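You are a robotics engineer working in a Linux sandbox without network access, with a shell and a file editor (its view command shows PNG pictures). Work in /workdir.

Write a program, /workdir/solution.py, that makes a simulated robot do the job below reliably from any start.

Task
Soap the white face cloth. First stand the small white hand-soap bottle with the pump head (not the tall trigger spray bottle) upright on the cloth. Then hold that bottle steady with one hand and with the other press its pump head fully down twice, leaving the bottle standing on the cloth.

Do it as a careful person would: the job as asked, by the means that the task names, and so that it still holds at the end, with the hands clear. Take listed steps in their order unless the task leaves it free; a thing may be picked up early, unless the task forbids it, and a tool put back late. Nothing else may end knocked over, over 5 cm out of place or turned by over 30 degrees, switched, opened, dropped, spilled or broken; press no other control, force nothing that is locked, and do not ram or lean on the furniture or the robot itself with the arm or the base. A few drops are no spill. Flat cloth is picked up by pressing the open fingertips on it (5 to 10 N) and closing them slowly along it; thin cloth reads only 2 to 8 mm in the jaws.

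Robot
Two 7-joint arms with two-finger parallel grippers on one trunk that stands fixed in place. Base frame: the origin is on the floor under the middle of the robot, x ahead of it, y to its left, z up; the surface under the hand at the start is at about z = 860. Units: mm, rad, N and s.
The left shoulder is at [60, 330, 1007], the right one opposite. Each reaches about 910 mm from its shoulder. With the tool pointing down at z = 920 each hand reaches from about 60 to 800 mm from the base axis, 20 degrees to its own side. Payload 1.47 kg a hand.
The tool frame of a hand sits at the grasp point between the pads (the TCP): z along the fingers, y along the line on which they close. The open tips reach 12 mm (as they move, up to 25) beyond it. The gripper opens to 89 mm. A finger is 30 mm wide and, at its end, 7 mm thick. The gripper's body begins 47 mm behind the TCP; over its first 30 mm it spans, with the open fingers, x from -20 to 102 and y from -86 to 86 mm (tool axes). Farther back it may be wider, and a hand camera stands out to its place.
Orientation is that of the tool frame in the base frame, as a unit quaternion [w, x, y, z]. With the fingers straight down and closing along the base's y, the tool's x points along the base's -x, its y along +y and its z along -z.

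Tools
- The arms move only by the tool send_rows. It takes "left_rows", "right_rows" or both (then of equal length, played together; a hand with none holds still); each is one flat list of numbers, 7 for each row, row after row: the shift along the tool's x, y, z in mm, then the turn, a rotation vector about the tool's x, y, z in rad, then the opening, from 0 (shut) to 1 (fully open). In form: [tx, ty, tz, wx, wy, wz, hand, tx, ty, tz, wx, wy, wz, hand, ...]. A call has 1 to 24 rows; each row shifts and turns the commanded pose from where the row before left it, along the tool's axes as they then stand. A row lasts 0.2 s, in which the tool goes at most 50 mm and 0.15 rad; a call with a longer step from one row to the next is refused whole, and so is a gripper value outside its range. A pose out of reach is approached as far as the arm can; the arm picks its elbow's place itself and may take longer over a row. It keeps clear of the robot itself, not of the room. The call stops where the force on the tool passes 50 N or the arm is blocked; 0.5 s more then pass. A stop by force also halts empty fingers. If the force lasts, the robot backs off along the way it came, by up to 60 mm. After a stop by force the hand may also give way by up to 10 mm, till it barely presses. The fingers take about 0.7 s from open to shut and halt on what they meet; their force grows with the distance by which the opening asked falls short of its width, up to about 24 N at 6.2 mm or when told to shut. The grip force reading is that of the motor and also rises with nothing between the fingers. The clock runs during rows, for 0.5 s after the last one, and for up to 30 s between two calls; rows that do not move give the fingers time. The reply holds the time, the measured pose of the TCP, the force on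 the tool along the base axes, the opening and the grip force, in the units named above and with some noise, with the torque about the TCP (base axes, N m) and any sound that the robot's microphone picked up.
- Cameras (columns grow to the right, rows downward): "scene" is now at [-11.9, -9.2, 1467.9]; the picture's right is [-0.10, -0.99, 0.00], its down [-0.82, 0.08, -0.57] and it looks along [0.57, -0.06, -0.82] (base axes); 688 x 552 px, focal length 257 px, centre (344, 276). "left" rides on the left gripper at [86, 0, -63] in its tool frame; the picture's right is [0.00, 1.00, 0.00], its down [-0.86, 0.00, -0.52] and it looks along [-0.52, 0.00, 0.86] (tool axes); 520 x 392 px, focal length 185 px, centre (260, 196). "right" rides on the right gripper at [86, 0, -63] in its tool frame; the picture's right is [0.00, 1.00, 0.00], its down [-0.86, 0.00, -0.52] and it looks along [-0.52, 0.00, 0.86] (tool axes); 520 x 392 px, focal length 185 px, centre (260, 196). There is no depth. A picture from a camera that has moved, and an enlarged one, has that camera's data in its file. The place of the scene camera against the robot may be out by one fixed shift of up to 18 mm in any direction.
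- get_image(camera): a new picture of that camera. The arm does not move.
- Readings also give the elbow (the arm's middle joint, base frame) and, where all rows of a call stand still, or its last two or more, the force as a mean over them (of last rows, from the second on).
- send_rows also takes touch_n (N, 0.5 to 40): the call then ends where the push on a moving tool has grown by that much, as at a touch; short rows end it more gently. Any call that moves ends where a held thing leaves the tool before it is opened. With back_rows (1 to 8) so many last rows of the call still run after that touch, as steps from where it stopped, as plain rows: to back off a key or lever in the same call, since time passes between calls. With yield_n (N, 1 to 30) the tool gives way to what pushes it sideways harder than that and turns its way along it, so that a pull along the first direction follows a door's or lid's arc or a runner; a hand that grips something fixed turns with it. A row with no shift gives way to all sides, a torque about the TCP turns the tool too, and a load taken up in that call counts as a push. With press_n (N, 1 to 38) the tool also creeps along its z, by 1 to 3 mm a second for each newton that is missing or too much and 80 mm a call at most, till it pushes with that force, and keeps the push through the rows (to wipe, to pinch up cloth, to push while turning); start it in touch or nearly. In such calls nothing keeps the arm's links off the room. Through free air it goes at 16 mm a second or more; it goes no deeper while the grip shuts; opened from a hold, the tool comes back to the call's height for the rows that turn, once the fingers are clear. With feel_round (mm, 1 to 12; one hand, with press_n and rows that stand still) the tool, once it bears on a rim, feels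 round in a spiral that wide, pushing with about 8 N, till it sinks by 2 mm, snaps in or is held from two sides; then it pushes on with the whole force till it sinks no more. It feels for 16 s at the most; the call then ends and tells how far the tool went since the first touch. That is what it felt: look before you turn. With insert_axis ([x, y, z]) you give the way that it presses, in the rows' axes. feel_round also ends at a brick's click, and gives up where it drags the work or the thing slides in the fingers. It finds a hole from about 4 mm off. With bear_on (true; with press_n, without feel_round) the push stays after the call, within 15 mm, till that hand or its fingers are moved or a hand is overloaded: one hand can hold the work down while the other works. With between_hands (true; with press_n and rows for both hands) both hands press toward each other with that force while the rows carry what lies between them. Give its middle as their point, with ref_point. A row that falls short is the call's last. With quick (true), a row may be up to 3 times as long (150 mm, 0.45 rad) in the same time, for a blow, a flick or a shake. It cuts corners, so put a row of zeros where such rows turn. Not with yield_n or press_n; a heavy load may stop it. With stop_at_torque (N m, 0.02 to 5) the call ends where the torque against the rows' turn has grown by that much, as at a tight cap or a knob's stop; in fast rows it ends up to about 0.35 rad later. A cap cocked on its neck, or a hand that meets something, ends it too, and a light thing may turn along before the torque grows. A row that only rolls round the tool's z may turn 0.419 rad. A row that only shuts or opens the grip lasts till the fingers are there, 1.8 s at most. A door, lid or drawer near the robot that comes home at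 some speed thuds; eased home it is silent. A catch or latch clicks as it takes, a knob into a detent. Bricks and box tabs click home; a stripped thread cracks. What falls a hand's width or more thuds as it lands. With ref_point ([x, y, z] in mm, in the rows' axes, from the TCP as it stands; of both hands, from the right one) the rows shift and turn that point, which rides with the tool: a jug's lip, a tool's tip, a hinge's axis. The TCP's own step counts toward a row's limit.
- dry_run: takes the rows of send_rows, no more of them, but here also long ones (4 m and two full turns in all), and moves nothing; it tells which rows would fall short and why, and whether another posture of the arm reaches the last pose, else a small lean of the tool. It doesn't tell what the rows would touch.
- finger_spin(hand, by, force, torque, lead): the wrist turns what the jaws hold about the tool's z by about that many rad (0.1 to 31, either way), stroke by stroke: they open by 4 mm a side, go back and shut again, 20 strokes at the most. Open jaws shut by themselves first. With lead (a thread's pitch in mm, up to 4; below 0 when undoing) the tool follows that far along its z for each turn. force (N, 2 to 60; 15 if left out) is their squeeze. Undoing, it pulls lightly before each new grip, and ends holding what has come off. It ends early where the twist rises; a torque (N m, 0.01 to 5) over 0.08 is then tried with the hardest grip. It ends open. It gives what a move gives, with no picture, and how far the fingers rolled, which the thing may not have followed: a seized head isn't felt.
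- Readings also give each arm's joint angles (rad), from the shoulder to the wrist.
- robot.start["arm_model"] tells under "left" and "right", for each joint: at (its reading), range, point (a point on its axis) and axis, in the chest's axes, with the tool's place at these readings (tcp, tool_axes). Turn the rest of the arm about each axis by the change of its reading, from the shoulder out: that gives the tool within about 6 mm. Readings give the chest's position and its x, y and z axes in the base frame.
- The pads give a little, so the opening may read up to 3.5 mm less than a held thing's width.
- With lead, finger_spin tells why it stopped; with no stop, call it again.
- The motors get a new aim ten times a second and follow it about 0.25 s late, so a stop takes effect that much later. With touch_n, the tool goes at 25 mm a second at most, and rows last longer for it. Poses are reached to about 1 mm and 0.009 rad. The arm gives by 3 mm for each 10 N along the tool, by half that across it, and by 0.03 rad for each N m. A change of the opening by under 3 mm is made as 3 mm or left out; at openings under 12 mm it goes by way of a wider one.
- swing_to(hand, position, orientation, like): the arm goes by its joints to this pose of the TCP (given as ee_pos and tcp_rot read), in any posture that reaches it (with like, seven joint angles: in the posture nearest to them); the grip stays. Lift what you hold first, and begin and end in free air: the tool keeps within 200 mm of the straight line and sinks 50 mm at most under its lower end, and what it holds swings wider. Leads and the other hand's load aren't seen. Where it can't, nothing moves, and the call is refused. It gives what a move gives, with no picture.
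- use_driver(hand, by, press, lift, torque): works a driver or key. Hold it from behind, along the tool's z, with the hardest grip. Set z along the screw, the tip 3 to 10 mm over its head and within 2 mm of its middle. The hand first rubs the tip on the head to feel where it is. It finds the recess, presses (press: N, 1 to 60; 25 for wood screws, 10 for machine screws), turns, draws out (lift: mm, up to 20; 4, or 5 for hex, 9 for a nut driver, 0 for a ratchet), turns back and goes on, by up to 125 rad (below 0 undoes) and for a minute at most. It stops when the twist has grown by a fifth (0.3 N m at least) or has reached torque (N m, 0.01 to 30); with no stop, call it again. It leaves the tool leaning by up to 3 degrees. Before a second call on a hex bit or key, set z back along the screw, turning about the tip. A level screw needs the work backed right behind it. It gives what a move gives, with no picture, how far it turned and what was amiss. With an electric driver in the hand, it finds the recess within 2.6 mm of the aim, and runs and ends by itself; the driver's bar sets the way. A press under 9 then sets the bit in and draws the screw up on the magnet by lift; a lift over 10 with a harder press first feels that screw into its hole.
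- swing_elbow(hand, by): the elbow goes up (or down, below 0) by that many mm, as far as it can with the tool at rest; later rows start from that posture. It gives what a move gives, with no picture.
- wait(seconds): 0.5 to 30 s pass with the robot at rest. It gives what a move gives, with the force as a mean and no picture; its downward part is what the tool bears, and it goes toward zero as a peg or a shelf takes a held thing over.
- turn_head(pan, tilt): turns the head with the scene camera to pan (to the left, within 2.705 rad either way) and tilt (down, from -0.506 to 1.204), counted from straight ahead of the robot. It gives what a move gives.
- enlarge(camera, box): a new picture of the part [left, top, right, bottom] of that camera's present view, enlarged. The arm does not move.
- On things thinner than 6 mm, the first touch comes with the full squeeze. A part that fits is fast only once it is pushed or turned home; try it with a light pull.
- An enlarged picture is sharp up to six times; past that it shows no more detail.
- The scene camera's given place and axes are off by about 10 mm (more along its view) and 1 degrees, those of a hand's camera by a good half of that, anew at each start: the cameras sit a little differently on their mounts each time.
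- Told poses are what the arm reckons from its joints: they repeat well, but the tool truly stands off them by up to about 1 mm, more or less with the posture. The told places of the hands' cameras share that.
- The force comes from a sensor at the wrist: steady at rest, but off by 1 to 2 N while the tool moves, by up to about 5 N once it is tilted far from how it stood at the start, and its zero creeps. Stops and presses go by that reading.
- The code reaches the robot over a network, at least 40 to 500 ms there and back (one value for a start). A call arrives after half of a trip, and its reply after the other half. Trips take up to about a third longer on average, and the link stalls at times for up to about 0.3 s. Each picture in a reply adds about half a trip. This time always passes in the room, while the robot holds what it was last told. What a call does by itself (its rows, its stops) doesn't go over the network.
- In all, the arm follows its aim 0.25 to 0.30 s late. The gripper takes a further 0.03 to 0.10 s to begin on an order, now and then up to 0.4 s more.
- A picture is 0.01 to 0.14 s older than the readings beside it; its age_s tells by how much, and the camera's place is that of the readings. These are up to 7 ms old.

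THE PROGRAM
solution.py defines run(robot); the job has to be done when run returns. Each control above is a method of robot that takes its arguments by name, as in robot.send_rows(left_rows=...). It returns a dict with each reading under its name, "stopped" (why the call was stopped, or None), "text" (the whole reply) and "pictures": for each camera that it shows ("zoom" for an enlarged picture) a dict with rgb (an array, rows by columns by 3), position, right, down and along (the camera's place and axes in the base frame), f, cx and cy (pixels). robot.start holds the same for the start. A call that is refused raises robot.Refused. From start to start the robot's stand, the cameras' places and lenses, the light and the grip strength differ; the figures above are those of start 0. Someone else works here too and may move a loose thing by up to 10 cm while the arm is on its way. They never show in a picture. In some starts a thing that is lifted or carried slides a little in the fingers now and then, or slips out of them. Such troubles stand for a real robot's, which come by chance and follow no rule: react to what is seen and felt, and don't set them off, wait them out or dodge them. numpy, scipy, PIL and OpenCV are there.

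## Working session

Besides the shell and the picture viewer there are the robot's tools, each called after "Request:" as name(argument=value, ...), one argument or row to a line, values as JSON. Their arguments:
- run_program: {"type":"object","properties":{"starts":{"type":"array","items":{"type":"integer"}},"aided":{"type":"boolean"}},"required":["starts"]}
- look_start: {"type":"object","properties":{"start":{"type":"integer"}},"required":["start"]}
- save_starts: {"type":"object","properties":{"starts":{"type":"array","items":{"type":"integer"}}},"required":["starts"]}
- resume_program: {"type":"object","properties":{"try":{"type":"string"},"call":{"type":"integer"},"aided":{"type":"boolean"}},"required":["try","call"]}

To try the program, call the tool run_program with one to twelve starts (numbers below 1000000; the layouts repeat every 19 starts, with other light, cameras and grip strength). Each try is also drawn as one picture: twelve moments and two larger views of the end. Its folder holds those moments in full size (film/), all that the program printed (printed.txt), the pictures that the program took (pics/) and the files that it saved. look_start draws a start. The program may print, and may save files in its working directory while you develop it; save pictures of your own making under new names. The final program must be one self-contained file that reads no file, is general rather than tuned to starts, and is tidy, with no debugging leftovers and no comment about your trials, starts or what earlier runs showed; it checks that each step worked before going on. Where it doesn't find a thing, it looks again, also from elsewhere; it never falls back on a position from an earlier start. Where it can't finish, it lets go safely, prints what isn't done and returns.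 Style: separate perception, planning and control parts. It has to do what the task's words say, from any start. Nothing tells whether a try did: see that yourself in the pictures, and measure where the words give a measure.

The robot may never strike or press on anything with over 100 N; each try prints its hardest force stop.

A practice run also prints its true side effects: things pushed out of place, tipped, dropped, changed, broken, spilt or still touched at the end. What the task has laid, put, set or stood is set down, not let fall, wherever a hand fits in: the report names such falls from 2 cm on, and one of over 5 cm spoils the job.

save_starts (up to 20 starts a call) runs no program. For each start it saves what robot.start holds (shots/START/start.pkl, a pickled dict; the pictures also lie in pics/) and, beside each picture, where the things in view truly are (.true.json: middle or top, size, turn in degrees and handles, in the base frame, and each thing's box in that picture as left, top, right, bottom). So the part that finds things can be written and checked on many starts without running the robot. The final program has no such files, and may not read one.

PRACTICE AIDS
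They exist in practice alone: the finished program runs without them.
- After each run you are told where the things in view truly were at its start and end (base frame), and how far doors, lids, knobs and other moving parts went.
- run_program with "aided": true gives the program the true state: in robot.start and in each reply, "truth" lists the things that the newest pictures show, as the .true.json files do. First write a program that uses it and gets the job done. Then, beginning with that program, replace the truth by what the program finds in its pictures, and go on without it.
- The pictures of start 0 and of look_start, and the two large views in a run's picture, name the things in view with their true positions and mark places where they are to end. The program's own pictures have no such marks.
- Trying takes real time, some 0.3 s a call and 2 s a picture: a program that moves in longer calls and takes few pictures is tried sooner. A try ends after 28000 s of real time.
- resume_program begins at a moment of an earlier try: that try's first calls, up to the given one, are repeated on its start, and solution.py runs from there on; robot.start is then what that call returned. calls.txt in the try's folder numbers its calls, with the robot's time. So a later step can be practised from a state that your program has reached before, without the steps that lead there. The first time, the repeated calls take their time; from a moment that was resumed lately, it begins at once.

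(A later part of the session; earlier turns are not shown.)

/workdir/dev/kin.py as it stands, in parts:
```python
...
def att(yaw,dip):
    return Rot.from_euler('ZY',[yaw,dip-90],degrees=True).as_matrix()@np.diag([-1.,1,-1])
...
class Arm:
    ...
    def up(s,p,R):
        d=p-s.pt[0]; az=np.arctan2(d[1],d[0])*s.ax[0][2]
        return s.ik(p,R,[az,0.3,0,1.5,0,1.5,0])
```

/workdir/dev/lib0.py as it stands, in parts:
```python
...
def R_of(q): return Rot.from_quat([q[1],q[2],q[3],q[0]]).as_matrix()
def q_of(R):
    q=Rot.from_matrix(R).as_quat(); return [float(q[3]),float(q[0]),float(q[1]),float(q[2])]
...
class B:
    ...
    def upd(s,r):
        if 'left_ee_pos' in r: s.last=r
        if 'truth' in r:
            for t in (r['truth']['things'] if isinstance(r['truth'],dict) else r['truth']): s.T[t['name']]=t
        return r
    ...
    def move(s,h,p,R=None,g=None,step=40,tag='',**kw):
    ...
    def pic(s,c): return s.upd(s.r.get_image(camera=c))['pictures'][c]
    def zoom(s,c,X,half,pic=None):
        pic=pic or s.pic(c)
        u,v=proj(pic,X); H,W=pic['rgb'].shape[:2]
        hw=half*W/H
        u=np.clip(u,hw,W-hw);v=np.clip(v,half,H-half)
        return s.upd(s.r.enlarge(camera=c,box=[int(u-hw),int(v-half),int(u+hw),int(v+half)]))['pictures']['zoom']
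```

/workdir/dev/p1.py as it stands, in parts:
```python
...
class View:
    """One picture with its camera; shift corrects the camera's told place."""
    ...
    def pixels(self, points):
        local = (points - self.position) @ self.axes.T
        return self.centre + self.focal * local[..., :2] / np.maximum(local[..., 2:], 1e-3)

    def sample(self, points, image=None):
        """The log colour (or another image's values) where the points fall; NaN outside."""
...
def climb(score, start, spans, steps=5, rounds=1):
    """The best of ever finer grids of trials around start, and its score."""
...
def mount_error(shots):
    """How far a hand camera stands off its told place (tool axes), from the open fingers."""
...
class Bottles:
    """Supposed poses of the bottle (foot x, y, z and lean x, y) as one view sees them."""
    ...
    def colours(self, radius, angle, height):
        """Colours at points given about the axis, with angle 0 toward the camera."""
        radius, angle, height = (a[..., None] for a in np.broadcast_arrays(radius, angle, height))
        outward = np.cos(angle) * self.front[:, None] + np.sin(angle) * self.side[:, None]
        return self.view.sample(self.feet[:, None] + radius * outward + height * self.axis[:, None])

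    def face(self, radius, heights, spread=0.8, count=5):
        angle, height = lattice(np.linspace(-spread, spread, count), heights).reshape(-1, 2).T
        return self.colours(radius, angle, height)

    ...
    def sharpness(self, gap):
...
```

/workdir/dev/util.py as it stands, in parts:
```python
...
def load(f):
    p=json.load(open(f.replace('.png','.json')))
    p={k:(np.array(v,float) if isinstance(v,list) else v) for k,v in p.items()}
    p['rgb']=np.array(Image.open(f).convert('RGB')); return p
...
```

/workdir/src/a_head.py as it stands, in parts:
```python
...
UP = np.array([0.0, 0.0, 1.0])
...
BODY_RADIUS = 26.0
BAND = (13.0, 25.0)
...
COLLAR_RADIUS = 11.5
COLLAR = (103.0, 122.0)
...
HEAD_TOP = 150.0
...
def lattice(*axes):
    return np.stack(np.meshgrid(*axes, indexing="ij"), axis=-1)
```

View /workdir/pics/z.png

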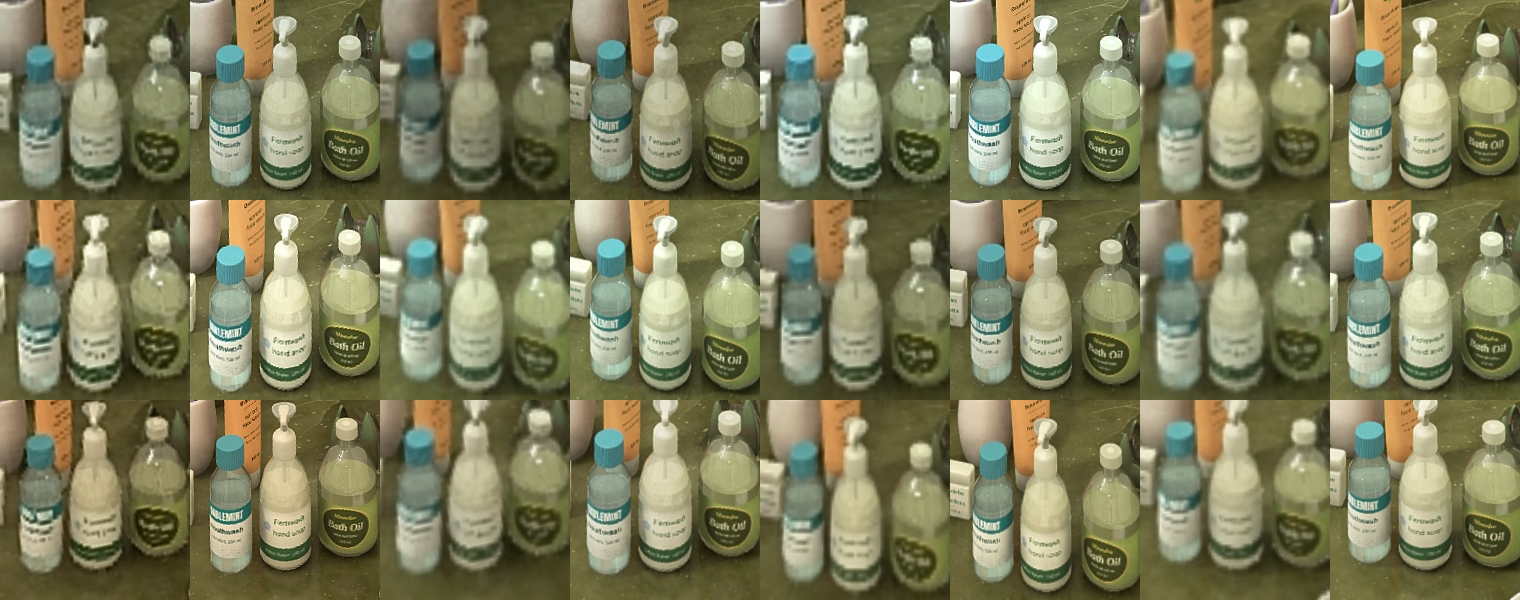

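```bash
cd /workdir; cat >> dev/p1.py <<'E'

    def likeness(self):
        """0 to 1: a pale body with a dark green band, under a white collar and head."""
        label = self.face(BODY_RADIUS, [33, 44, 55], count=3)
        white = label.mean(1)
        band = self.face(BODY_RADIUS, [np.mean(BAND)]).mean(1) - white
        hem = self.face(BODY_RADIUS, [BAND[0] - 5]).mean(1) - white
        pale = np.concatenate([label, self.face(BODY_RADIUS - 2, [72], 0.5, 3),
                               self.face(COLLAR_RADIUS, [np.mean(COLLAR)], 0.3, 2)], axis=1) - white[:, None]
        head = self.colours(0.0, 0.0, np.array([HEAD_TOP])).mean(1) - white
        tests = [
            ramp(-band.mean(1), 0.2, 0.5),
            ramp(band[:, 1] - band[:, 0], -0.02, 0.08),
            ramp(band[:, 1] - band[:, 2], -0.04, 0.06),
            ramp((hem - band).mean(1), 0.05, 0.25),
            ramp(np.abs(pale).mean((1, 2)), 0.3, 0.15),
            ramp(np.ptp(pale, axis=2).max(1), 0.4, 0.2),
            ramp(np.ptp(white, axis=1), 0.6, 0.4),
            ramp(head.mean(1), -0.7, -0.4),
        ]
        self.tests=np.array(tests)
        return np.nan_to_num(np.prod(tests, axis=0))

def ramp(value, zero, one):
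    return np.clip((value - zero) / (one - zero), 0.0, 1.0)

def bottle_score(view, feet, gap):
    poses=np.column_stack([feet,np.zeros((len(feet),2))])
    scores = np.concatenate([Bottles(view, part).likeness() for part in np.array_split(poses,len(poses)//20000+1)])
    likely = scores > 0
    if likely.any(): scores[likely] *= Bottles(view, poses[likely]).sharpness(gap)
    return scores
E
cat > dev/t5.py <<'E'
import sys,pickle,time; sys.path.insert(0,'dev')
exec(open('dev/p1.py').read())
from lib0 import R_of
from PIL import Image
np.set_printoptions(precision=2,suppress=True,linewidth=200)
res={};out=[]
G=lattice(np.arange(150,900,4.),np.arange(-750,750,4.),[860.]).reshape(-1,3)
def ev(v,f,z=860):
    g=G.copy(); g[:,2]=z
    sc=bottle_score(v,g,3.0); d=np.linalg.norm((g-f)[:,:2],axis=1); near=d<50
    i=np.argmax(sc*near); j=np.argmax(sc*~near)
    return f'{sc[i]:.2f}({d[i]:.0f})/{sc[j]:.2f}'+(str(g[j,:2]-f[:2]) if sc[j]>.25 else '')
for s in (2,5,9,10,11,12,13,14,15,16,17,18):
    P=pickle.load(open(f'runs/006_start{s}/pics.pkl','rb')); seen=set(); row=[s]
    def shot(q,h): return (View(q['pic']),np.array(q['r'][h+'_ee_pos']),R_of(q['r'][h+'_tcp_rot']))
    err={}
    err['right'],a=mount_error([shot(q,'right') for q in P if q['tag'] in('park','look')])
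    L=[shot(q,'left') for q in P if q['tag'] in('prehold',)]
    if L: err['left'],b=mount_error(L)
    for q in P:
        if q['tag'] in('survey','surveyzoom','look','pre','placed','prehold','released','above','held') and q['tag'] not in seen:
            seen.add(q['tag']); h=q['cam']
            v=View(q['pic'],R_of(q['r'][h+'_tcp_rot'])@err[h] if h in err else 0)
            t=q['truth']['hand soap bottle']; f=np.array(t['centre'],float)-[0,0,64]
            t0=time.time();row+=[q['tag'],ev(v,f,f[2])]
    print(*row,'%.1f'%(time.time()-t0))
E
python3 dev/t5.py
```

```text
2 survey 0.82(12)/0.11 surveyzoom 0.77(12)/0.08 look 0.08(3)/0.16 pre 0.01(3)/0.06 released 0.22(3)/0.05 above 0.00(612)/0.02 placed 0.56(10)/0.12 prehold 0.69(3)/0.14 held 0.00(612)/0.01 0.6
5 survey 0.72(15)/0.09 surveyzoom 0.74(18)/0.12 look 0.29(1)/0.16 pre 0.00(796)/0.05 released 0.28(1)/0.15 above 0.00(3)/0.08 placed 0.54(14)/0.12 prehold 0.71(1)/0.08 held 0.00(709)/0.10 0.7
9 survey 0.83(24)/0.20 surveyzoom 0.77(28)/0.08 look 0.62(5)/0.27[156.  47.] pre 0.78(1)/0.02 released 0.27(4)/0.11 above 0.01(4)/0.03 placed 0.60(22)/0.47[386. -60.] prehold 0.69(4)/0.11 held 0.00(614)/0.01 0.6
10 survey 0.72(14)/0.03 surveyzoom 0.72(19)/0.04 look 0.71(3)/0.04 pre 0.77(3)/0.01 released 0.29(3)/0.07 above 0.00(545)/0.02 placed 0.55(15)/0.11 prehold 0.67(1)/0.04 held 0.07(44)/0.08 0.7
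11 survey 0.86(18)/0.07 surveyzoom 0.81(18)/0.05 look 0.66(2)/0.13 pre 0.00(21)/0.09 released 0.01(3)/0.02 above 0.00(551)/0.03 placed 0.57(21)/0.08 prehold 0.69(3)/0.07 held 0.00(551)/0.11 0.6
12 survey 0.76(15)/0.06 surveyzoom 0.74(15)/0.09 look 0.67(3)/0.09 pre 0.69(1)/0.03 released 0.32(1)/0.12 above 0.00(707)/0.01 placed 0.54(13)/0.22 prehold 0.70(6)/0.03 held 0.02(41)/0.04 0.5
13 survey 0.79(14)/0.11 surveyzoom 0.77(14)/0.05 look 0.78(2)/0.03 pre 0.72(2)/0.06 released 0.66(2)/0.25[-269. -114.] above 0.01(12)/0.21 placed 0.74(14)/0.08 prehold 0.67(2)/0.05 held 0.00(715)/0.00 0.8
14 survey 0.76(29)/0.08 surveyzoom 0.77(33)/0.09 look 0.29(4)/0.27[152.  47.] pre 0.21(4)/0.04 released 0.15(5)/0.10 above 0.00(616)/0.01 placed 0.53(23)/0.21 prehold 0.68(3)/0.11 held 0.00(616)/0.00 0.7
15 survey 0.82(42)/0.06 surveyzoom 0.79(42)/0.06 look 0.00(40)/0.09 pre 0.00(707)/0.09 released 0.42(2)/0.08 above 0.00(11)/0.01 placed 0.65(31)/0.03 prehold 0.68(6)/0.05 held 0.00(548)/0.01 0.8
16 survey 0.76(49)/0.53[ 30. -43.] surveyzoom 0.77(49)/0.58[ 30. -43.] look 0.18(2)/0.27[162.  49.] pre 0.70(2)/0.01 released 0.42(4)/0.02 above 0.04(4)/0.03 placed 0.48(27)/0.09 prehold 0.67(1)/0.09 held 0.00(550)/0.00 0.8
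17 survey 0.74(42)/0.03 surveyzoom 0.73(42)/0.07 look 0.58(1)/0.42[160.  47.] pre 0.83(1)/0.01 released 0.40(5)/0.13 above 0.08(4)/0.00 placed 0.46(28)/0.04 prehold 0.69(4)/0.08 held 0.00(708)/0.24 0.7
18 survey 0.66(46)/0.67[50. -3.] surveyzoom 0.66(46)/0.75[50. -3.] look 0.75(4)/0.05 pre 0.79(4)/0.07 released 0.40(0)/0.08 above 0.00(680)/0.02 placed 0.57(24)/0.17 prehold 0.66(0)/0.05 held 0.00(682)/0.06 0.8
```

```bash
cd /workdir; cat > dev/t6.py <<'E'
import sys,pickle,time; sys.path.insert(0,'dev')
exec(open('dev/p1.py').read())
from lib0 import R_of
from PIL import Image
np.set_printoptions(precision=1,suppress=True,linewidth=200)
res={};out=[]
for s in (2,5,9,10,11,12,13,14,15,16,17,18):
    P=pickle.load(open(f'runs/006_start{s}/pics.pkl','rb')); seen=set(); row=[s]
    def shot(q,h): return (View(q['pic']),np.array(q['r'][h+'_ee_pos']),R_of(q['r'][h+'_tcp_rot']))
    err={}
    err['right'],a=mount_error([shot(q,'right') for q in P if q['tag'] in('park','look')])
    L=[shot(q,'left') for q in P if q['tag'] in('prehold',)]
    if L: err['left'],b=mount_error(L)
    for q in P:
        if q['tag'] in('look','pre','gripped','released') and q['tag'] not in seen:
            seen.add(q['tag']); h=q['cam']
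            v=View(q['pic'],R_of(q['r'][h+'_tcp_rot'])@err[h] if h in err else 0)
            t=q['truth']['hand soap bottle']; f=np.array(t['centre'],float)-[0,0,64]
            p,_=climb(lambda T:Bottles(v,T).sharpness(2.5),[*f,0,0],[8,8,0,0,0],9)
            p,sc=climb(lambda T:Bottles(v,T).sharpness(1.2),p,[3,3,0,0,0],5,4)
            B=Bottles(v,p[None]); l=B.likeness(); row+=[q['tag'],p[:2]-f[:2],round(sc,2),{i:round(float(x),1) for i,x in enumerate(B.tests[:,0]) if not x>.8}]
            if s in(2,11,15):
                u=v.pixels(f+80*UP); im=cv2.getRectSubPix(q['pic']['rgb'],(160,160),(float(u[0]),float(u[1])))
                out.append(cv2.resize(im,(400,400),interpolation=cv2.INTER_CUBIC))
    print(*row)
Image.fromarray(np.vstack([np.hstack(out[i:i+4]) for i in(0,4,8)])).save('pics/z.png')
E
python3 dev/t6.py
```

```text
2 look [1.  1.8] 0.71 {} pre [0.6 1.5] 0.8 {} gripped [0.5 1.4] 0.77 {} released [ 0.9 -0.4] 0.4 {}
5 look [0.6 1.3] 0.8 {} pre [0.6 1.4] 0.87 {} gripped [0.2 1.1] 0.82 {3: 0.8} released [-1.1 -2.2] 0.42 {}
9 look [-0.7 -2.2] 0.79 {} pre [-0.2 -1.5] 0.86 {} gripped [ 0.  -1.6] 0.83 {} released [0.5 1.4] 0.51 {}
10 look [ 1.2 -3.4] 0.72 {} pre [ 1.1 -2.7] 0.8 {} gripped [ 1.2 -2.2] 0.77 {} released [1.4 0. ] 0.36 {}
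11 look [-2.   0.4] 0.54 {} pre [-0.9 -0.2] 0.66 {} gripped [-0.5 -0.2] 0.71 {} released [2.2 2. ] 0.25 {}
12 look [0.2 1.6] 0.64 {} pre [0.  0.9] 0.73 {} gripped [0.2 0.9] 0.74 {} released [0.  1.3] 0.31 {}
13 look [2.  0.2] 0.76 {} pre [1.5 0. ] 0.83 {} gripped [ 1.3 -0.4] 0.81 {3: 0.8} released [-0.2  1.2] 0.68 {}
14 look [-2.9  0.9] 0.67 {} pre [-2.4  0.4] 0.75 {} gripped [-2.2  0.2] 0.77 {} released [-2.7  0.7] 0.34 {}
15 look [-0.6 -0.4] 0.76 {} pre [-0.6 -0.4] 0.82 {} gripped [-0.6  0. ] 0.8 {3: 0.7} released [-0.2 -0.8] 0.5 {}
16 look [-0.2  1.6] 0.69 {} pre [-0.2  0.9] 0.77 {} gripped [-0.2  0.2] 0.77 {} released [-2.2 -2.2] 0.39 {}
17 look [ 1.1 -0.8] 0.77 {} pre [-0.9 -0.5] 0.82 {} gripped [ 0.2 -0.6] 0.82 {3: 0.6} released [3.2 0.5] 0.55 {}
18 look [ 1.8 -3.2] 0.59 {} pre [ 1.1 -2.6] 0.7 {} gripped [ 1.1 -3.4] 0.74 {} released [0.8 0. ] 0.3 {}
```

View /workdir/pics/z.png

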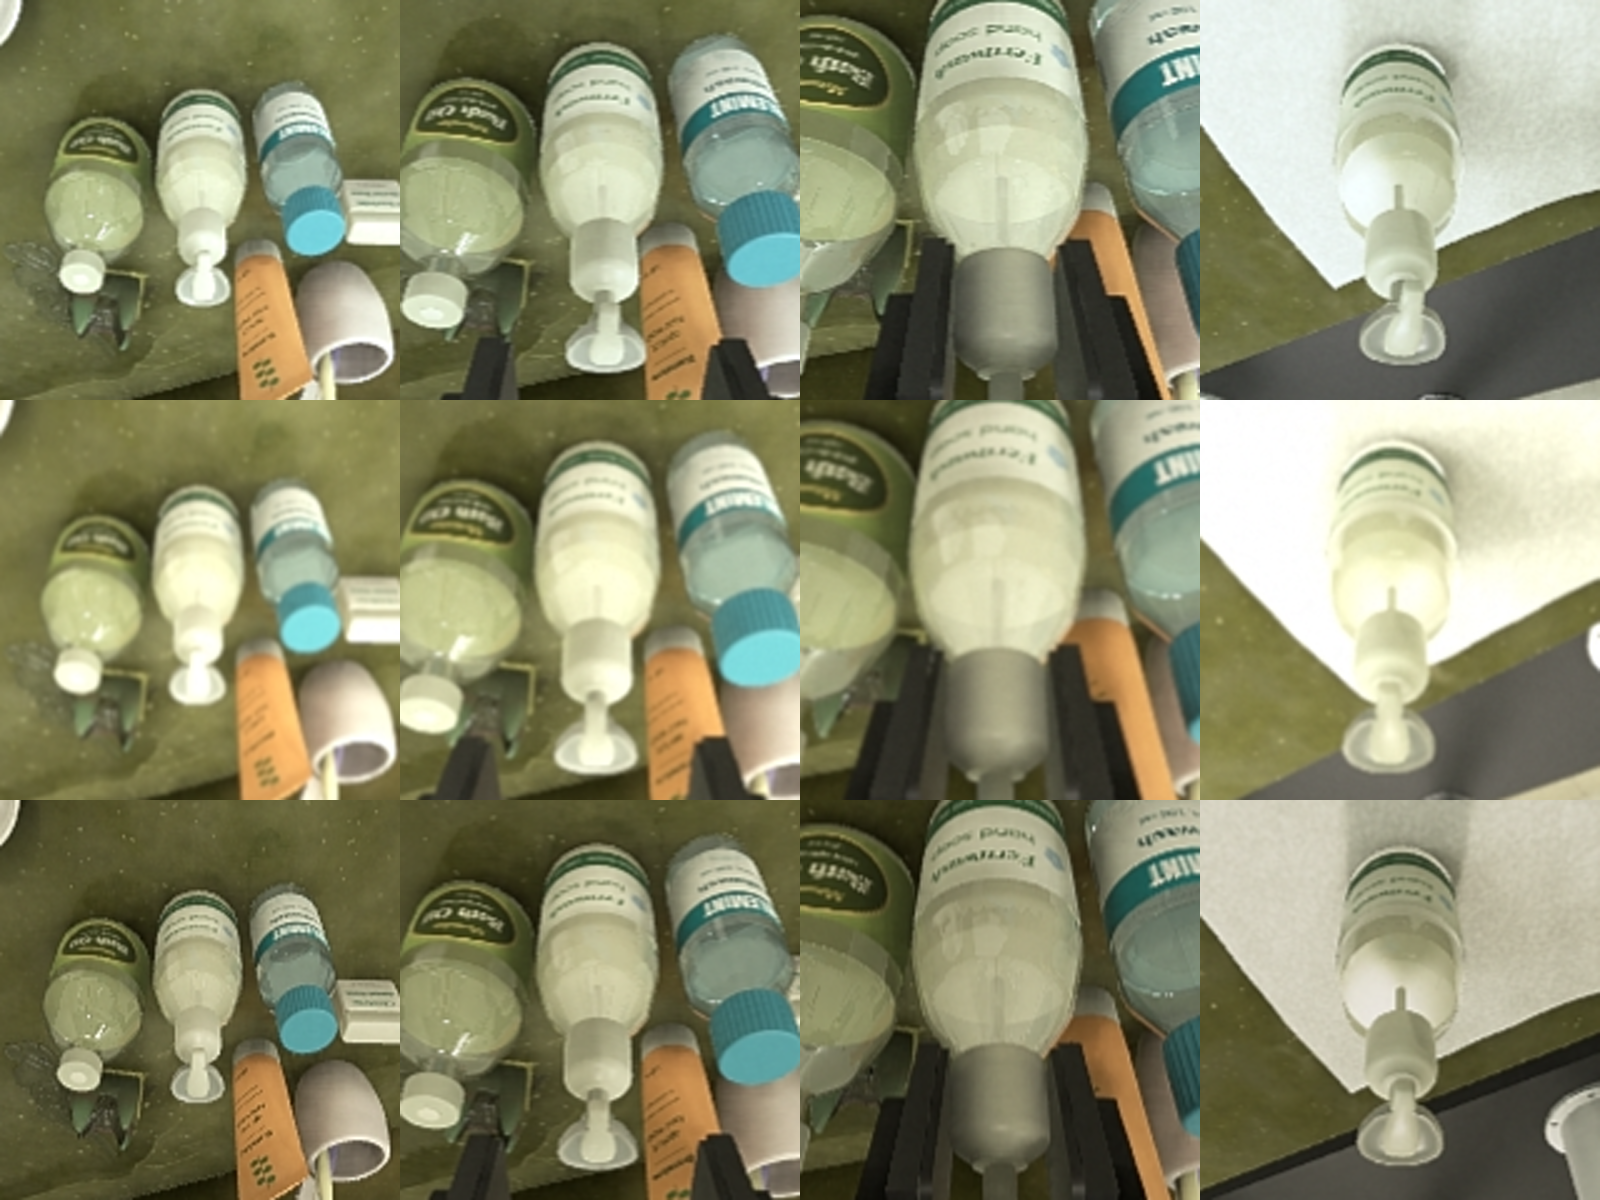

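```bash
cd /workdir; cat > dev/hook.py <<'E'


# ---- practice-only recorder (never part of the final file)
import pickle as _pickle, sys as _sys, traceback as _tb, time as _time
_real_run = run
class _Recorder:
    def __init__(self, robot):
        self._r = robot; self.start = robot.start; self.Refused = robot.Refused; self.log = []; self.truth = {}; self.first = {}
        self.note('start', {}, robot.start)
    def note(self, name, kw, r):
        for t in (r.get('truth', {}).get('things', []) if isinstance(r.get('truth'), dict) else r.get('truth', [])):
            if t['name'] != 'toothbrush': self.truth[t['name']] = t; self.first.setdefault(t['name'], t)
        f = _sys._getframe(2); stack = []
        while f and len(stack) < 6: stack.append(f.f_code.co_name); f = f.f_back
        self.log.append(dict(name=name, kw=kw, r={k: v for k, v in r.items() if k not in ('truth', 'arm_model')}, truth=dict(self.truth), stack=stack))
        h = kw.get('hand') or ('left' if 'left_rows' in kw else 'right' if 'right_rows' in kw else None)
        b = self.truth.get('hand soap bottle'); s = f"#{len(self.log)-1} t={r.get('time')} {name} {'<'.join(stack[:4])}"
        if h and h + '_ee_pos' in r:
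            s += f" {h} p={r[h+'_ee_pos']} F={r[h+'_wrist_force']} w={r[h+'_gripper_width']}"
            extra = [l for l in r['text'].split('\n') if l and not any(l.startswith(k) for k in ('time', 'left', 'right', 'chest', 'head'))]
            if extra: s += f" {extra}"
        if b:
            s += f" | B={b['centre']} y={b['yaw']} tilt={b['tilt']}"
            p = self.truth.get('soap pump')
            if p and abs(p['now']) > .3: s += f" pump={p['now']}"
            mv = [(k, [a - c for a, c in zip(v['centre'], self.first[k]['centre'])]) for k, v in self.truth.items() if 'soap' not in k and max(abs(a - c) for a, c in zip(v['centre'], self.first[k]['centre'])) > 1.5]
            if mv: s += f" MOVED {mv}"
        self.out.write(s + '\n') if hasattr(self, 'out') else None
    def __getattr__(self, name):
        if name == 'out': raise AttributeError
        def call(**kw):
            try: r = getattr(self._r, name)(**kw)
            except self.Refused as e:
                self.out.write(f'REFUSED {name} {e}\n'); raise
            self.note(name, kw, r); return r
        return call
def run(robot):
    global print, REC
    import builtins
    rec = REC = _Recorder(robot); rec.out = open('log.txt', 'w', buffering=1)
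    def print(*a): builtins.print(*a); builtins.print('PRINT', *a, file=rec.out)
    global dbg
    def dbg(*a): builtins.print('   .', *a, file=rec.out)
    np.set_printoptions(precision=1, suppress=True, linewidth=200)
    try: _real_run(rec)
    except Exception: rec.out.write(_tb.format_exc()); raise
    finally: _pickle.dump(rec.log, open('rec.pkl', 'wb'))
E
cat > dev/e6.py <<'E'
def run(robot):
    b=B(robot); arms={h:Arm(robot.start,h) for h in('left','right')}; b.show=lambda *a:None
    T=robot.truth; Z=np.array([0,0,1.])
    def swing(h,p,R):
        q,e=arms[h].up(np.array(p,float),R)
        b.upd(b.r.swing_to(hand=h,position=[float(x) for x in p],orientation=q_of(R),like=[float(x) for x in q]))
    b.upd(robot.turn_head(pan=-0.2,tilt=0.8))
    swing('left',[300,370,1220],att(20,90)); swing('right',[300,-370,1220],att(-30,90))
    b.pic('scene'); b.pic('right')
    base=np.array(T['hand soap bottle']['centre'][:2]+[860.]); cl=np.array(T['face cloth']['centre'][:2]+[860.])
    u=(base-cl)/np.linalg.norm(base-cl); v=np.cross(Z,u)
    R=att(-25,80)
    for s_,l in ((-350,0),(-270,-110),(-200,90),(-130,-110),(-90,70),(-50,-70)):
        p=base+s_*u+l*v+340*Z-R@[86,0,-63]
        b.move('right',p,R)
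        b.upd(robot.enlarge(camera='right',box=[100,0,420,241]))
    R=att(-27,70)
    b.move('right',base+106*Z-(25+150)*R[:,2],R); p=b.pic('right'); b.zoom('right',base+85*Z,65,p)
    b.upd(robot.turn_head(pan=2.5,tilt=-0.5)); b.pic('scene')
E
cat dev/lib0.py dev/kin.py dev/e6.py dev/hook.py > solution.py
```

```text
(no output)
```

Request:
run_program(
  starts=[2,3,4,5,6,11,14,18],
  aided=true,
)

```text
start 2: the program ran to its end; ended at 24 s after 22 calls; force stops 0; side effects: none; picture: runs/008_start2/film.png
truly, at the start (base frame, mm): hand soap bottle middle [698.0, -273.0, 924.0], turned -117.0 degrees; face cloth middle [383.0, -182.0, 863.0], its own corners [[290.0, -85.0, 863.0], [284.0, -269.0, 864.0], [470.0, -276.0, 863.0], [475.0, -92.0, 863.0]], 100% lying open; soap pump middle [697.0, -272.0, 1003.0], slid to -0.0 (shut 0.0, open 9.0); small dish middle [555.0, -345.0, 875.0], turned -90.0 degrees; lighter button middle [547.0, 9.0, 884.0], slid to -0.0 (shut 0.0, open 5.0); candle lighter middle [549.0, 29.0, 870.0], turned 86.0 degrees; bath oil cap middle [689.0, -341.0, 975.0], turned -125.0 degrees; plastic scraper middle [544.0, -185.0, 867.0], turned -86.0 degrees
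truly, at the end (base frame, mm): hand soap bottle middle [698.0, -273.0, 924.0], turned -117.0 degrees; face cloth middle [383.0, -182.0, 863.0], its own corners [[290.0, -85.0, 863.0], [284.0, -269.0, 864.0], [470.0, -276.0, 863.0], [475.0, -92.0, 863.0]], 100% lying open; soap pump middle [697.0, -272.0, 1003.0], slid to -0.0 (shut 0.0, open 9.0); mouthwash cap middle [715.0, -220.0, 970.0], turned -130.0 degrees; bath oil cap middle [689.0, -341.0, 975.0], turned -125.0 degrees; mouthwash bottle middle [715.0, -220.0, 918.0], turned -130.0 degrees; bath oil bottle middle [689.0, -341.0, 919.0], turned -125.0 degrees; face wash tube middle [822.0, -279.0, 935.0], turned 119.0 degrees; floss lid middle [796.0, -185.0, 906.0], turned to -0.0 degrees (shut 0.0, open 120.0); toothbrush middle [873.0, -249.0, 959.0], turned 157.0 degrees; plastic scraper middle [544.0, -185.0, 867.0], turned -86.0 degrees; small dish middle [555.0, -345.0, 875.0], turned -90.0 degrees; dental floss box middle [796.0, -185.0, 880.0], turned -118.0 degrees; travel toothbrush middle [880.0, -250.0, 926.0], turned -129.0 degrees; toothbrush middle [890.0, -249.0, 950.0], turned 140.0 degrees; candle lid middle [695.0, -25.0, 923.0], turned -90.0 degrees
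truly, parts that move: soap pump slides from 0 (shut) to 9 (open) mm: -0 at the start, -0 to -0 on the way, -0 at the end; lighter button slides from 0 (shut) to 5 (open) mm: -0 at the start, -0 to -0 on the way, -0 at the end; floss lid turns from 0 (shut) to 120 (open) degrees: -0 at the start, -0 to -0 on the way, -0 at the end; lighter safety slide slides from 0 (shut) to 10 (open) mm: 0 at the start, 0 to 0 on the way, 0 at the end; cool shot button slides from 0 (shut) to 4 (open) mm: -0 at the start, -0 to -0 on the way, -0 at the end; hair dryer switch slides from 0 (shut) to 28 (open) mm: 0 at the start, 0 to 0 on the way, 0 at the end

start 3: the program ran to its end; ended at 31 s after 22 calls; force stops 0; side effects: none; picture: runs/008_start3/film.png
truly, at the start (base frame, mm): hand soap bottle middle [748.0, -372.0, 924.0], turned -117.0 degrees; face cloth middle [433.0, -282.0, 863.0], its own corners [[340.0, -185.0, 863.0], [334.0, -369.0, 864.0], [520.0, -376.0, 863.0], [525.0, -192.0, 863.0]], 100% lying open; soap pump middle [747.0, -372.0, 1003.0], slid to -0.0 (shut 0.0, open 9.0)
truly, at the end (base frame, mm): hand soap bottle middle [748.0, -372.0, 924.0], turned -117.0 degrees; face cloth middle [433.0, -282.0, 863.0], its own corners [[340.0, -185.0, 863.0], [334.0, -369.0, 864.0], [520.0, -376.0, 863.0], [525.0, -192.0, 863.0]], 100% lying open; soap pump middle [747.0, -372.0, 1003.0], slid to -0.0 (shut 0.0, open 9.0); mouthwash cap middle [765.0, -320.0, 970.0], turned -130.0 degrees; bath oil cap middle [739.0, -441.0, 975.0], turned -125.0 degrees; mouthwash bottle middle [765.0, -320.0, 918.0], turned -130.0 degrees; bath oil bottle middle [739.0, -441.0, 919.0], turned -125.0 degrees; face wash tube middle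 [872.0, -379.0, 935.0], turned 119.0 degrees; floss lid middle [847.0, -285.0, 906.0], turned to -0.0 degrees (shut 0.0, open 120.0); toothbrush middle [923.0, -349.0, 959.0], turned 158.0 degrees; plastic scraper middle [594.0, -285.0, 867.0], turned -86.0 degrees; small dish middle [605.0, -445.0, 875.0], turned -90.0 degrees; dental floss box middle [847.0, -285.0, 880.0], turned -118.0 degrees; travel toothbrush middle [930.0, -350.0, 926.0], turned -129.0 degrees; candle lid middle [745.0, -125.0, 923.0], turned -90.0 degrees; toothbrush middle [940.0, -349.0, 950.0], turned 140.0 degrees
truly, parts that move: soap pump slides from 0 (shut) to 9 (open) mm: -0 at the start, -0 to -0 on the way, -0 at the end; lighter button slides from 0 (shut) to 5 (open) mm: -0 at the start, -0 to -0 on the way, -0 at the end; floss lid turns from 0 (shut) to 120 (open) degrees: -0 at the start, -0 to -0 on the way, -0 at the end; lighter safety slide slides from 0 (shut) to 10 (open) mm: 0 at the start, 0 to 0 on the way, 0 at the end; cool shot button slides from 0 (shut) to 4 (open) mm: -0 at the start, -0 to -0 on the way, -0 at the end; hair dryer switch slides from 0 (shut) to 28 (open) mm: 0 at the start, 0 to 0 on the way, 0 at the end

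start 4: the program ran to its end; ended at 29 s after 22 calls; force stops 0; side effects: none; picture: runs/008_start4/film.png
truly, at the start (base frame, mm): hand soap bottle middle [648.0, -323.0, 924.0], turned -117.0 degrees; face cloth middle [333.0, -232.0, 863.0], its own corners [[240.0, -135.0, 863.0], [234.0, -319.0, 864.0], [420.0, -326.0, 863.0], [425.0, -142.0, 863.0]], 100% lying open; soap pump middle [647.0, -322.0, 1003.0], slid to -0.0 (shut 0.0, open 9.0); lighter button middle [497.0, -41.0, 884.0], slid to -0.0 (shut 0.0, open 5.0); candle lighter middle [499.0, -21.0, 870.0], turned 86.0 degrees; candle snuffer middle [563.0, 90.0, 877.0], turned 88.0 degrees; candle lid middle [645.0, -75.0, 923.0], turned -90.0 degrees; plastic scraper middle [494.0, -235.0, 867.0], turned -86.0 degrees
truly, at the end (base frame, mm): hand soap bottle middle [648.0, -323.0, 924.0], turned -117.0 degrees; face cloth middle [333.0, -232.0, 863.0], its own corners [[240.0, -135.0, 863.0], [234.0, -319.0, 864.0], [420.0, -326.0, 863.0], [425.0, -142.0, 863.0]], 100% lying open; soap pump middle [647.0, -322.0, 1003.0], slid to -0.0 (shut 0.0, open 9.0); mouthwash cap middle [665.0, -270.0, 970.0], turned -130.0 degrees; bath oil cap middle [639.0, -391.0, 975.0], turned -125.0 degrees; mouthwash bottle middle [665.0, -270.0, 918.0], turned -130.0 degrees; bath oil bottle middle [639.0, -391.0, 919.0], turned -125.0 degrees; face wash tube middle [772.0, -329.0, 935.0], turned 119.0 degrees; floss lid middle [746.0, -235.0, 906.0], turned to -0.0 degrees (shut 0.0, open 120.0); toothbrush middle [823.0, -299.0, 959.0], turned 157.0 degrees; small dish middle [505.0, -395.0, 875.0], turned -90.0 degrees; plastic scraper middle [494.0, -235.0, 867.0],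 turned -86.0 degrees; dental floss box middle [746.0, -235.0, 880.0], turned -118.0 degrees; travel toothbrush middle [830.0, -300.0, 926.0], turned -129.0 degrees; toothbrush middle [840.0, -299.0, 950.0], turned 140.0 degrees; candle lid middle [645.0, -75.0, 923.0], turned -90.0 degrees
truly, parts that move: soap pump slides from 0 (shut) to 9 (open) mm: -0 at the start, -0 to -0 on the way, -0 at the end; lighter button slides from 0 (shut) to 5 (open) mm: -0 at the start, -0 to -0 on the way, -0 at the end; floss lid turns from 0 (shut) to 120 (open) degrees: -0 at the start, -0 to -0 on the way, -0 at the end; lighter safety slide slides from 0 (shut) to 10 (open) mm: 0 at the start, 0 to 0 on the way, 0 at the end; cool shot button slides from 0 (shut) to 4 (open) mm: -0 at the start, -0 to -0 on the way, -0 at the end; hair dryer switch slides from 0 (shut) to 28 (open) mm: 0 at the start, 0 to 0 on the way, 0 at the end

start 5: the program ran to its end; ended at 29 s after 22 calls; force stops 0; side effects: none; picture: runs/008_start5/film.png
truly, at the start (base frame, mm): hand soap bottle middle [698.0, -173.0, 924.0], turned -117.0 degrees; face cloth middle [383.0, -82.0, 863.0], its own corners [[290.0, 15.0, 863.0], [284.0, -169.0, 864.0], [470.0, -176.0, 863.0], [475.0, 8.0, 863.0]], 100% lying open; soap pump middle [697.0, -172.0, 1003.0], slid to -0.0 (shut 0.0, open 9.0); lighter button middle [547.0, 109.0, 884.0], slid to -0.0 (shut 0.0, open 5.0); candle lighter middle [549.0, 129.0, 870.0], turned 86.0 degrees; plastic scraper middle [544.0, -85.0, 867.0], turned -86.0 degrees; small dish middle [555.0, -245.0, 875.0], turned -90.0 degrees
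truly, at the end (base frame, mm): hand soap bottle middle [698.0, -173.0, 924.0], turned -117.0 degrees; face cloth middle [383.0, -82.0, 863.0], its own corners [[290.0, 15.0, 863.0], [284.0, -169.0, 864.0], [470.0, -176.0, 863.0], [475.0, 8.0, 863.0]], 100% lying open; soap pump middle [697.0, -172.0, 1003.0], slid to -0.0 (shut 0.0, open 9.0); mouthwash cap middle [715.0, -120.0, 970.0], turned -130.0 degrees; bath oil cap middle [689.0, -241.0, 975.0], turned -125.0 degrees; mouthwash bottle middle [715.0, -120.0, 918.0], turned -130.0 degrees; bath oil bottle middle [689.0, -241.0, 919.0], turned -125.0 degrees; face wash tube middle [822.0, -179.0, 935.0], turned 119.0 degrees; floss lid middle [797.0, -85.0, 906.0], turned to -0.0 degrees (shut 0.0, open 120.0); toothbrush middle [873.0, -149.0, 959.0], turned 157.0 degrees; plastic scraper middle [544.0, -85.0, 867.0], turned -86.0 degrees; small dish middle [555.0, -245.0, 875.0], turned -90.0 degrees; dental floss box middle [797.0, -85.0, 880.0], turned -118.0 degrees; travel toothbrush middle [880.0, -150.0, 926.0], turned -129.0 degrees; toothbrush middle [890.0, -149.0, 950.0], turned 140.0 degrees; candle lid middle [695.0, 75.0, 923.0], turned -90.0 degrees
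truly, parts that move: soap pump slides from 0 (shut) to 9 (open) mm: -0 at the start, -0 to -0 on the way, -0 at the end; lighter button slides from 0 (shut) to 5 (open) mm: -0 at the start, -0 to -0 on the way, -0 at the end; lighter safety slide slides from 0 (shut) to 10 (open) mm: 0 at the start, 0 to 0 on the way, 0 at the end; floss lid turns from 0 (shut) to 120 (open) degrees: -0 at the start, -0 to -0 on the way, -0 at the end; cool shot button slides from 0 (shut) to 4 (open) mm: -0 at the start, -0 to -0 on the way, -0 at the end; hair dryer switch slides from 0 (shut) to 28 (open) mm: 0 at the start, 0 to 0 on the way, 0 at the end

start 6: the program ran to its end; ended at 27 s after 22 calls; force stops 0; side effects: none; picture: runs/008_start6/film.png
truly, at the start (base frame, mm): hand soap bottle middle [748.0, -223.0, 924.0], turned -117.0 degrees; face cloth middle [433.0, -132.0, 863.0], its own corners [[340.0, -35.0, 863.0], [334.0, -219.0, 864.0], [520.0, -226.0, 863.0], [525.0, -42.0, 863.0]], 100% lying open; soap pump middle [747.0, -222.0, 1003.0], slid to -0.0 (shut 0.0, open 9.0); lighter button middle [597.0, 59.0, 884.0], slid to -0.0 (shut 0.0, open 5.0); candle lighter middle [599.0, 78.0, 870.0], turned 86.0 degrees; plastic scraper middle [594.0, -135.0, 867.0], turned -86.0 degrees; candle lid middle [745.0, 25.0, 923.0], turned -90.0 degrees; candle snuffer middle [663.0, 190.0, 877.0], turned 88.0 degrees
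truly, at the end (base frame, mm): hand soap bottle middle [748.0, -223.0, 924.0], turned -117.0 degrees; face cloth middle [433.0, -132.0, 863.0], its own corners [[340.0, -35.0, 863.0], [334.0, -219.0, 864.0], [520.0, -226.0, 863.0], [525.0, -42.0, 863.0]], 100% lying open; soap pump middle [747.0, -222.0, 1003.0], slid to -0.0 (shut 0.0, open 9.0); mouthwash cap middle [765.0, -170.0, 970.0], turned -130.0 degrees; bath oil cap middle [739.0, -291.0, 975.0], turned -125.0 degrees; mouthwash bottle middle [765.0, -170.0, 918.0], turned -130.0 degrees; bath oil bottle middle [739.0, -291.0, 919.0], turned -125.0 degrees; face wash tube middle [872.0, -229.0, 935.0], turned 119.0 degrees; floss lid middle [847.0, -135.0, 906.0], turned to -0.0 degrees (shut 0.0, open 120.0); toothbrush middle [923.0, -199.0, 959.0], turned 157.0 degrees; plastic scraper middle [594.0, -135.0, 867.0], turned -86.0 degrees; small dish middle [605.0, -295.0, 875.0], turned -90.0 degrees; dental floss box middle [847.0, -135.0, 880.0], turned -118.0 degrees; travel toothbrush middle [930.0, -200.0, 926.0], turned -129.0 degrees; candle lid middle [745.0, 25.0, 923.0], turned -90.0 degrees; toothbrush middle [940.0, -199.0, 950.0], turned 140.0 degrees
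truly, parts that move: soap pump slides from 0 (shut) to 9 (open) mm: -0 at the start, -0 to -0 on the way, -0 at the end; lighter button slides from 0 (shut) to 5 (open) mm: -0 at the start, -0 to -0 on the way, -0 at the end; floss lid turns from 0 (shut) to 120 (open) degrees: -0 at the start, -0 to -0 on the way, -0 at the end; lighter safety slide slides from 0 (shut) to 10 (open) mm: 0 at the start, 0 to 0 on the way, 0 at the end; cool shot button slides from 0 (shut) to 4 (open) mm: -0 at the start, -0 to -0 on the way, -0 at the end; hair dryer switch slides from 0 (shut) to 28 (open) mm: 0 at the start, 0 to 0 on the way, 0 at the end

start 11: the program ran to its end; ended at 31 s after 22 calls; force stops 0; side effects: none; picture: runs/008_start11/film.png
truly, at the start (base frame, mm): hand soap bottle middle [648.0, -323.0, 924.0], turned -117.0 degrees; face cloth middle [333.0, -232.0, 863.0], its own corners [[240.0, -135.0, 863.0], [234.0, -319.0, 864.0], [420.0, -326.0, 863.0], [425.0, -142.0, 863.0]], 100% lying open; soap pump middle [647.0, -322.0, 1003.0], slid to -0.0 (shut 0.0, open 9.0); lighter button middle [497.0, -41.0, 884.0], slid to -0.0 (shut 0.0, open 5.0); candle lighter middle [499.0, -21.0, 870.0], turned 86.0 degrees; plastic scraper middle [494.0, -235.0, 867.0], turned -86.0 degrees; small dish middle [505.0, -395.0, 875.0], turned -90.0 degrees; candle snuffer middle [563.0, 90.0, 877.0], turned 88.0 degrees; bath oil cap middle [639.0, -391.0, 975.0], turned -125.0 degrees; candle lid middle [645.0, -75.0, 923.0], turned -90.0 degrees; mouthwash cap middle [665.0, -270.0, 970.0], turned -130.0 degrees; jar candle middle [645.0, -75.0, 893.0], turned -90.0 degrees
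truly, at the end (base frame, mm): hand soap bottle middle [648.0, -323.0, 924.0], turned -117.0 degrees; face cloth middle [333.0, -232.0, 863.0], its own corners [[240.0, -135.0, 863.0], [234.0, -319.0, 864.0], [420.0, -326.0, 863.0], [425.0, -142.0, 863.0]], 100% lying open; soap pump middle [647.0, -322.0, 1003.0], slid to -0.0 (shut 0.0, open 9.0); mouthwash cap middle [665.0, -270.0, 970.0], turned -130.0 degrees; bath oil cap middle [639.0, -391.0, 975.0], turned -125.0 degrees; mouthwash bottle middle [665.0, -270.0, 918.0], turned -130.0 degrees; bath oil bottle middle [639.0, -391.0, 919.0], turned -125.0 degrees; face wash tube middle [772.0, -329.0, 935.0], turned 119.0 degrees; floss lid middle [746.0, -235.0, 906.0], turned to -0.0 degrees (shut 0.0, open 120.0); toothbrush middle [823.0, -299.0, 959.0], turned 157.0 degrees; plastic scraper middle [494.0, -235.0, 867.0], turned -86.0 degrees; small dish middle [505.0, -395.0, 875.0], turned -90.0 degrees; dental floss box middle [746.0, -235.0, 880.0], turned -118.0 degrees; travel toothbrush middle [830.0, -300.0, 926.0], turned -129.0 degrees; toothbrush middle [840.0, -299.0, 950.0], turned 140.0 degrees; candle lid middle [645.0, -75.0, 923.0], turned -90.0 degrees
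truly, parts that move: soap pump slides from 0 (shut) to 9 (open) mm: -0 at the start, -0 to -0 on the way, -0 at the end; lighter button slides from 0 (shut) to 5 (open) mm: -0 at the start, -0 to -0 on the way, -0 at the end; floss lid turns from 0 (shut) to 120 (open) degrees: -0 at the start, -0 to -0 on the way, -0 at the end; lighter safety slide slides from 0 (shut) to 10 (open) mm: 0 at the start, 0 to 0 on the way, 0 at the end; cool shot button slides from 0 (shut) to 4 (open) mm: -0 at the start, -0 to -0 on the way, -0 at the end; hair dryer switch slides from 0 (shut) to 28 (open) mm: 0 at the start, 0 to 0 on the way, 0 at the end

start 14: the program ran to its end; ended at 25 s after 22 calls; force stops 0; side effects: none; picture: runs/008_start14/film.png
truly, at the start (base frame, mm): hand soap bottle middle [698.0, -273.0, 924.0], turned -117.0 degrees; face cloth middle [383.0, -182.0, 863.0], its own corners [[290.0, -85.0, 863.0], [284.0, -269.0, 864.0], [470.0, -276.0, 863.0], [475.0, -92.0, 863.0]], 100% lying open; soap pump middle [697.0, -272.0, 1003.0], slid to -0.0 (shut 0.0, open 9.0); lighter button middle [547.0, 9.0, 884.0], slid to -0.0 (shut 0.0, open 5.0); candle lighter middle [549.0, 29.0, 870.0], turned 86.0 degrees; plastic scraper middle [544.0, -185.0, 867.0], turned -86.0 degrees; candle snuffer middle [613.0, 140.0, 877.0], turned 88.0 degrees; candle lid middle [695.0, -25.0, 923.0], turned -90.0 degrees; small dish middle [555.0, -345.0, 875.0], turned -90.0 degrees
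truly, at the end (base frame, mm): hand soap bottle middle [698.0, -273.0, 924.0], turned -117.0 degrees; face cloth middle [383.0, -182.0, 863.0], its own corners [[290.0, -85.0, 863.0], [284.0, -269.0, 864.0], [470.0, -276.0, 863.0], [475.0, -92.0, 863.0]], 100% lying open; soap pump middle [697.0, -272.0, 1003.0], slid to -0.0 (shut 0.0, open 9.0); mouthwash cap middle [715.0, -220.0, 970.0], turned -130.0 degrees; bath oil cap middle [689.0, -341.0, 975.0], turned -125.0 degrees; mouthwash bottle middle [715.0, -220.0, 918.0], turned -130.0 degrees; bath oil bottle middle [689.0, -341.0, 919.0], turned -125.0 degrees; face wash tube middle [822.0, -279.0, 935.0], turned 119.0 degrees; floss lid middle [796.0, -185.0, 906.0], turned to -0.0 degrees (shut 0.0, open 120.0); toothbrush middle [873.0, -249.0, 959.0], turned 157.0 degrees; plastic scraper middle [544.0, -185.0, 867.0], turned -86.0 degrees; small dish middle [555.0, -345.0, 875.0], turned -90.0 degrees; dental floss box middle [796.0, -185.0, 880.0], turned -118.0 degrees; travel toothbrush middle [880.0, -250.0, 926.0], turned -129.0 degrees; toothbrush middle [890.0, -249.0, 950.0], turned 140.0 degrees; candle lid middle [695.0, -25.0, 923.0], turned -90.0 degrees
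truly, parts that move: soap pump slides from 0 (shut) to 9 (open) mm: -0 at the start, -0 to -0 on the way, -0 at the end; lighter button slides from 0 (shut) to 5 (open) mm: -0 at the start, -0 to -0 on the way, -0 at the end; floss lid turns from 0 (shut) to 120 (open) degrees: -0 at the start, -0 to -0 on the way, -0 at the end; lighter safety slide slides from 0 (shut) to 10 (open) mm: 0 at the start, 0 to 0 on the way, 0 at the end; cool shot button slides from 0 (shut) to 4 (open) mm: -0 at the start, -0 to -0 on the way, -0 at the end; hair dryer switch slides from 0 (shut) to 28 (open) mm: 0 at the start, 0 to 0 on the way, 0 at the end

start 18: the program ran to its end; ended at 22 s after 22 calls; force stops 0; side effects: none; picture: runs/008_start18/film.png
truly, at the start (base frame, mm): hand soap bottle middle [748.0, -223.0, 924.0], turned -117.0 degrees; face cloth middle [433.0, -132.0, 863.0], its own corners [[340.0, -35.0, 863.0], [334.0, -219.0, 864.0], [520.0, -226.0, 863.0], [525.0, -42.0, 863.0]], 100% lying open; soap pump middle [747.0, -222.0, 1003.0], slid to -0.0 (shut 0.0, open 9.0); lighter button middle [597.0, 59.0, 884.0], slid to -0.0 (shut 0.0, open 5.0); candle lighter middle [599.0, 78.0, 870.0], turned 86.0 degrees; plastic scraper middle [594.0, -135.0, 867.0], turned -86.0 degrees; small dish middle [605.0, -295.0, 875.0], turned -90.0 degrees
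truly, at the end (base frame, mm): hand soap bottle middle [748.0, -223.0, 924.0], turned -117.0 degrees; face cloth middle [433.0, -132.0, 863.0], its own corners [[340.0, -35.0, 863.0], [334.0, -219.0, 864.0], [520.0, -226.0, 863.0], [525.0, -42.0, 863.0]], 100% lying open; soap pump middle [747.0, -222.0, 1003.0], slid to -0.0 (shut 0.0, open 9.0); mouthwash cap middle [765.0, -170.0, 970.0], turned -130.0 degrees; bath oil cap middle [739.0, -291.0, 975.0], turned -125.0 degrees; mouthwash bottle middle [765.0, -170.0, 918.0], turned -130.0 degrees; bath oil bottle middle [739.0, -291.0, 919.0], turned -125.0 degrees; face wash tube middle [872.0, -229.0, 935.0], turned 119.0 degrees; floss lid middle [847.0, -135.0, 906.0], turned to -0.0 degrees (shut 0.0, open 120.0); toothbrush middle [923.0, -199.0, 959.0], turned 157.0 degrees; plastic scraper middle [594.0, -135.0, 867.0], turned -86.0 degrees; small dish middle [605.0, -295.0, 875.0], turned -90.0 degrees; dental floss box middle [847.0, -135.0, 880.0], turned -118.0 degrees; travel toothbrush middle [930.0, -200.0, 926.0], turned -129.0 degrees; candle lid middle [745.0, 25.0, 923.0], turned -90.0 degrees; toothbrush middle [940.0, -199.0, 950.0], turned 140.0 degrees
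truly, parts that move: soap pump slides from 0 (shut) to 9 (open) mm: -0 at the start, -0 to -0 on the way, -0 at the end; lighter button slides from 0 (shut) to 5 (open) mm: -0 at the start, -0 to -0 on the way, -0 at the end; floss lid turns from 0 (shut) to 120 (open) degrees: -0 at the start, -0 to -0 on the way, -0 at the end; lighter safety slide slides from 0 (shut) to 10 (open) mm: 0 at the start, 0 to 0 on the way, 0 at the end; cool shot button slides from 0 (shut) to 4 (open) mm: -0 at the start, -0 to -0 on the way, -0 at the end; hair dryer switch slides from 0 (shut) to 28 (open) mm: 0 at the start, 0 to 0 on the way, 0 at the end
```

```bash
cd /workdir; grep -h -c MOVED runs/008*/log.txt; grep -h "reach\|leant" runs/008*/log.txt | cut -c1-260 | head; cat > dev/ld.py <<'E'
import pickle,numpy as np,sys
sys.path.insert(0,'/workdir/dev')
from lib0 import R_of
def survey(run):
    L=pickle.load(open(f'/workdir/runs/{run}/rec.pkl','rb')); last=None; out=[]
    for e in L:
        if 'right_ee_pos' in e['r']: last=e['r']
        for k,p in e['r'].get('pictures',{}).items():
            out.append(dict(name=e['name'],cam=e['kw'].get('camera',k),pic=p,r=last,truth=e['truth'],stack=e['stack']))
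    return out
E
cat > dev/t7.py <<'E'
import sys,pickle,time; sys.path.insert(0,'dev')
exec(open('dev/p1.py').read())
from ld import *
from PIL import Image
np.set_printoptions(precision=1,suppress=True,linewidth=200)
rowsI=[]
for s in (3,5,11,18):
    P=survey(f'008_start{s}')
    def shot(q,h): return (View(q['pic']),np.array(q['r'][h+'_ee_pos']),R_of(q['r'][h+'_tcp_rot']))
    err,a=mount_error([shot(q,'right') for q in P if q['cam']=='right' and q['name']!='enlarge'])
    V=[View(q['pic'],R_of(q['r']['right_tcp_rot'])@err) for q in P if q['name']=='enlarge'][:6]
    f=np.array(P[-1]['truth']['hand soap bottle']['centre'],float)-[0,0,64]
    G=lattice(f[0]+np.arange(70,-430,-1.8),f[1]+np.arange(230,-250,-1.8),[860.])[:,:,0]
    rowsI.append(np.hstack([np.nan_to_num(np.exp(v.sample(G))-12).clip(0,255).astype(np.uint8) for v in V]))
    print(s,err,a)
Image.fromarray(np.vstack(rowsI)).save('pics/z.png')
E
python3 dev/t7.py
```

```text
0
0
0
0
0
0
0
0
3 [ 3.8 -3.4 -0.3] 0.6378233342566854
5 [-9.7  4.5 10.2] 0.6787400785607235
11 [-8.4  1.4  6.6] 0.5975392668769928
18 [-4.1 -4.9  3.7] 0.4251757478194815
```

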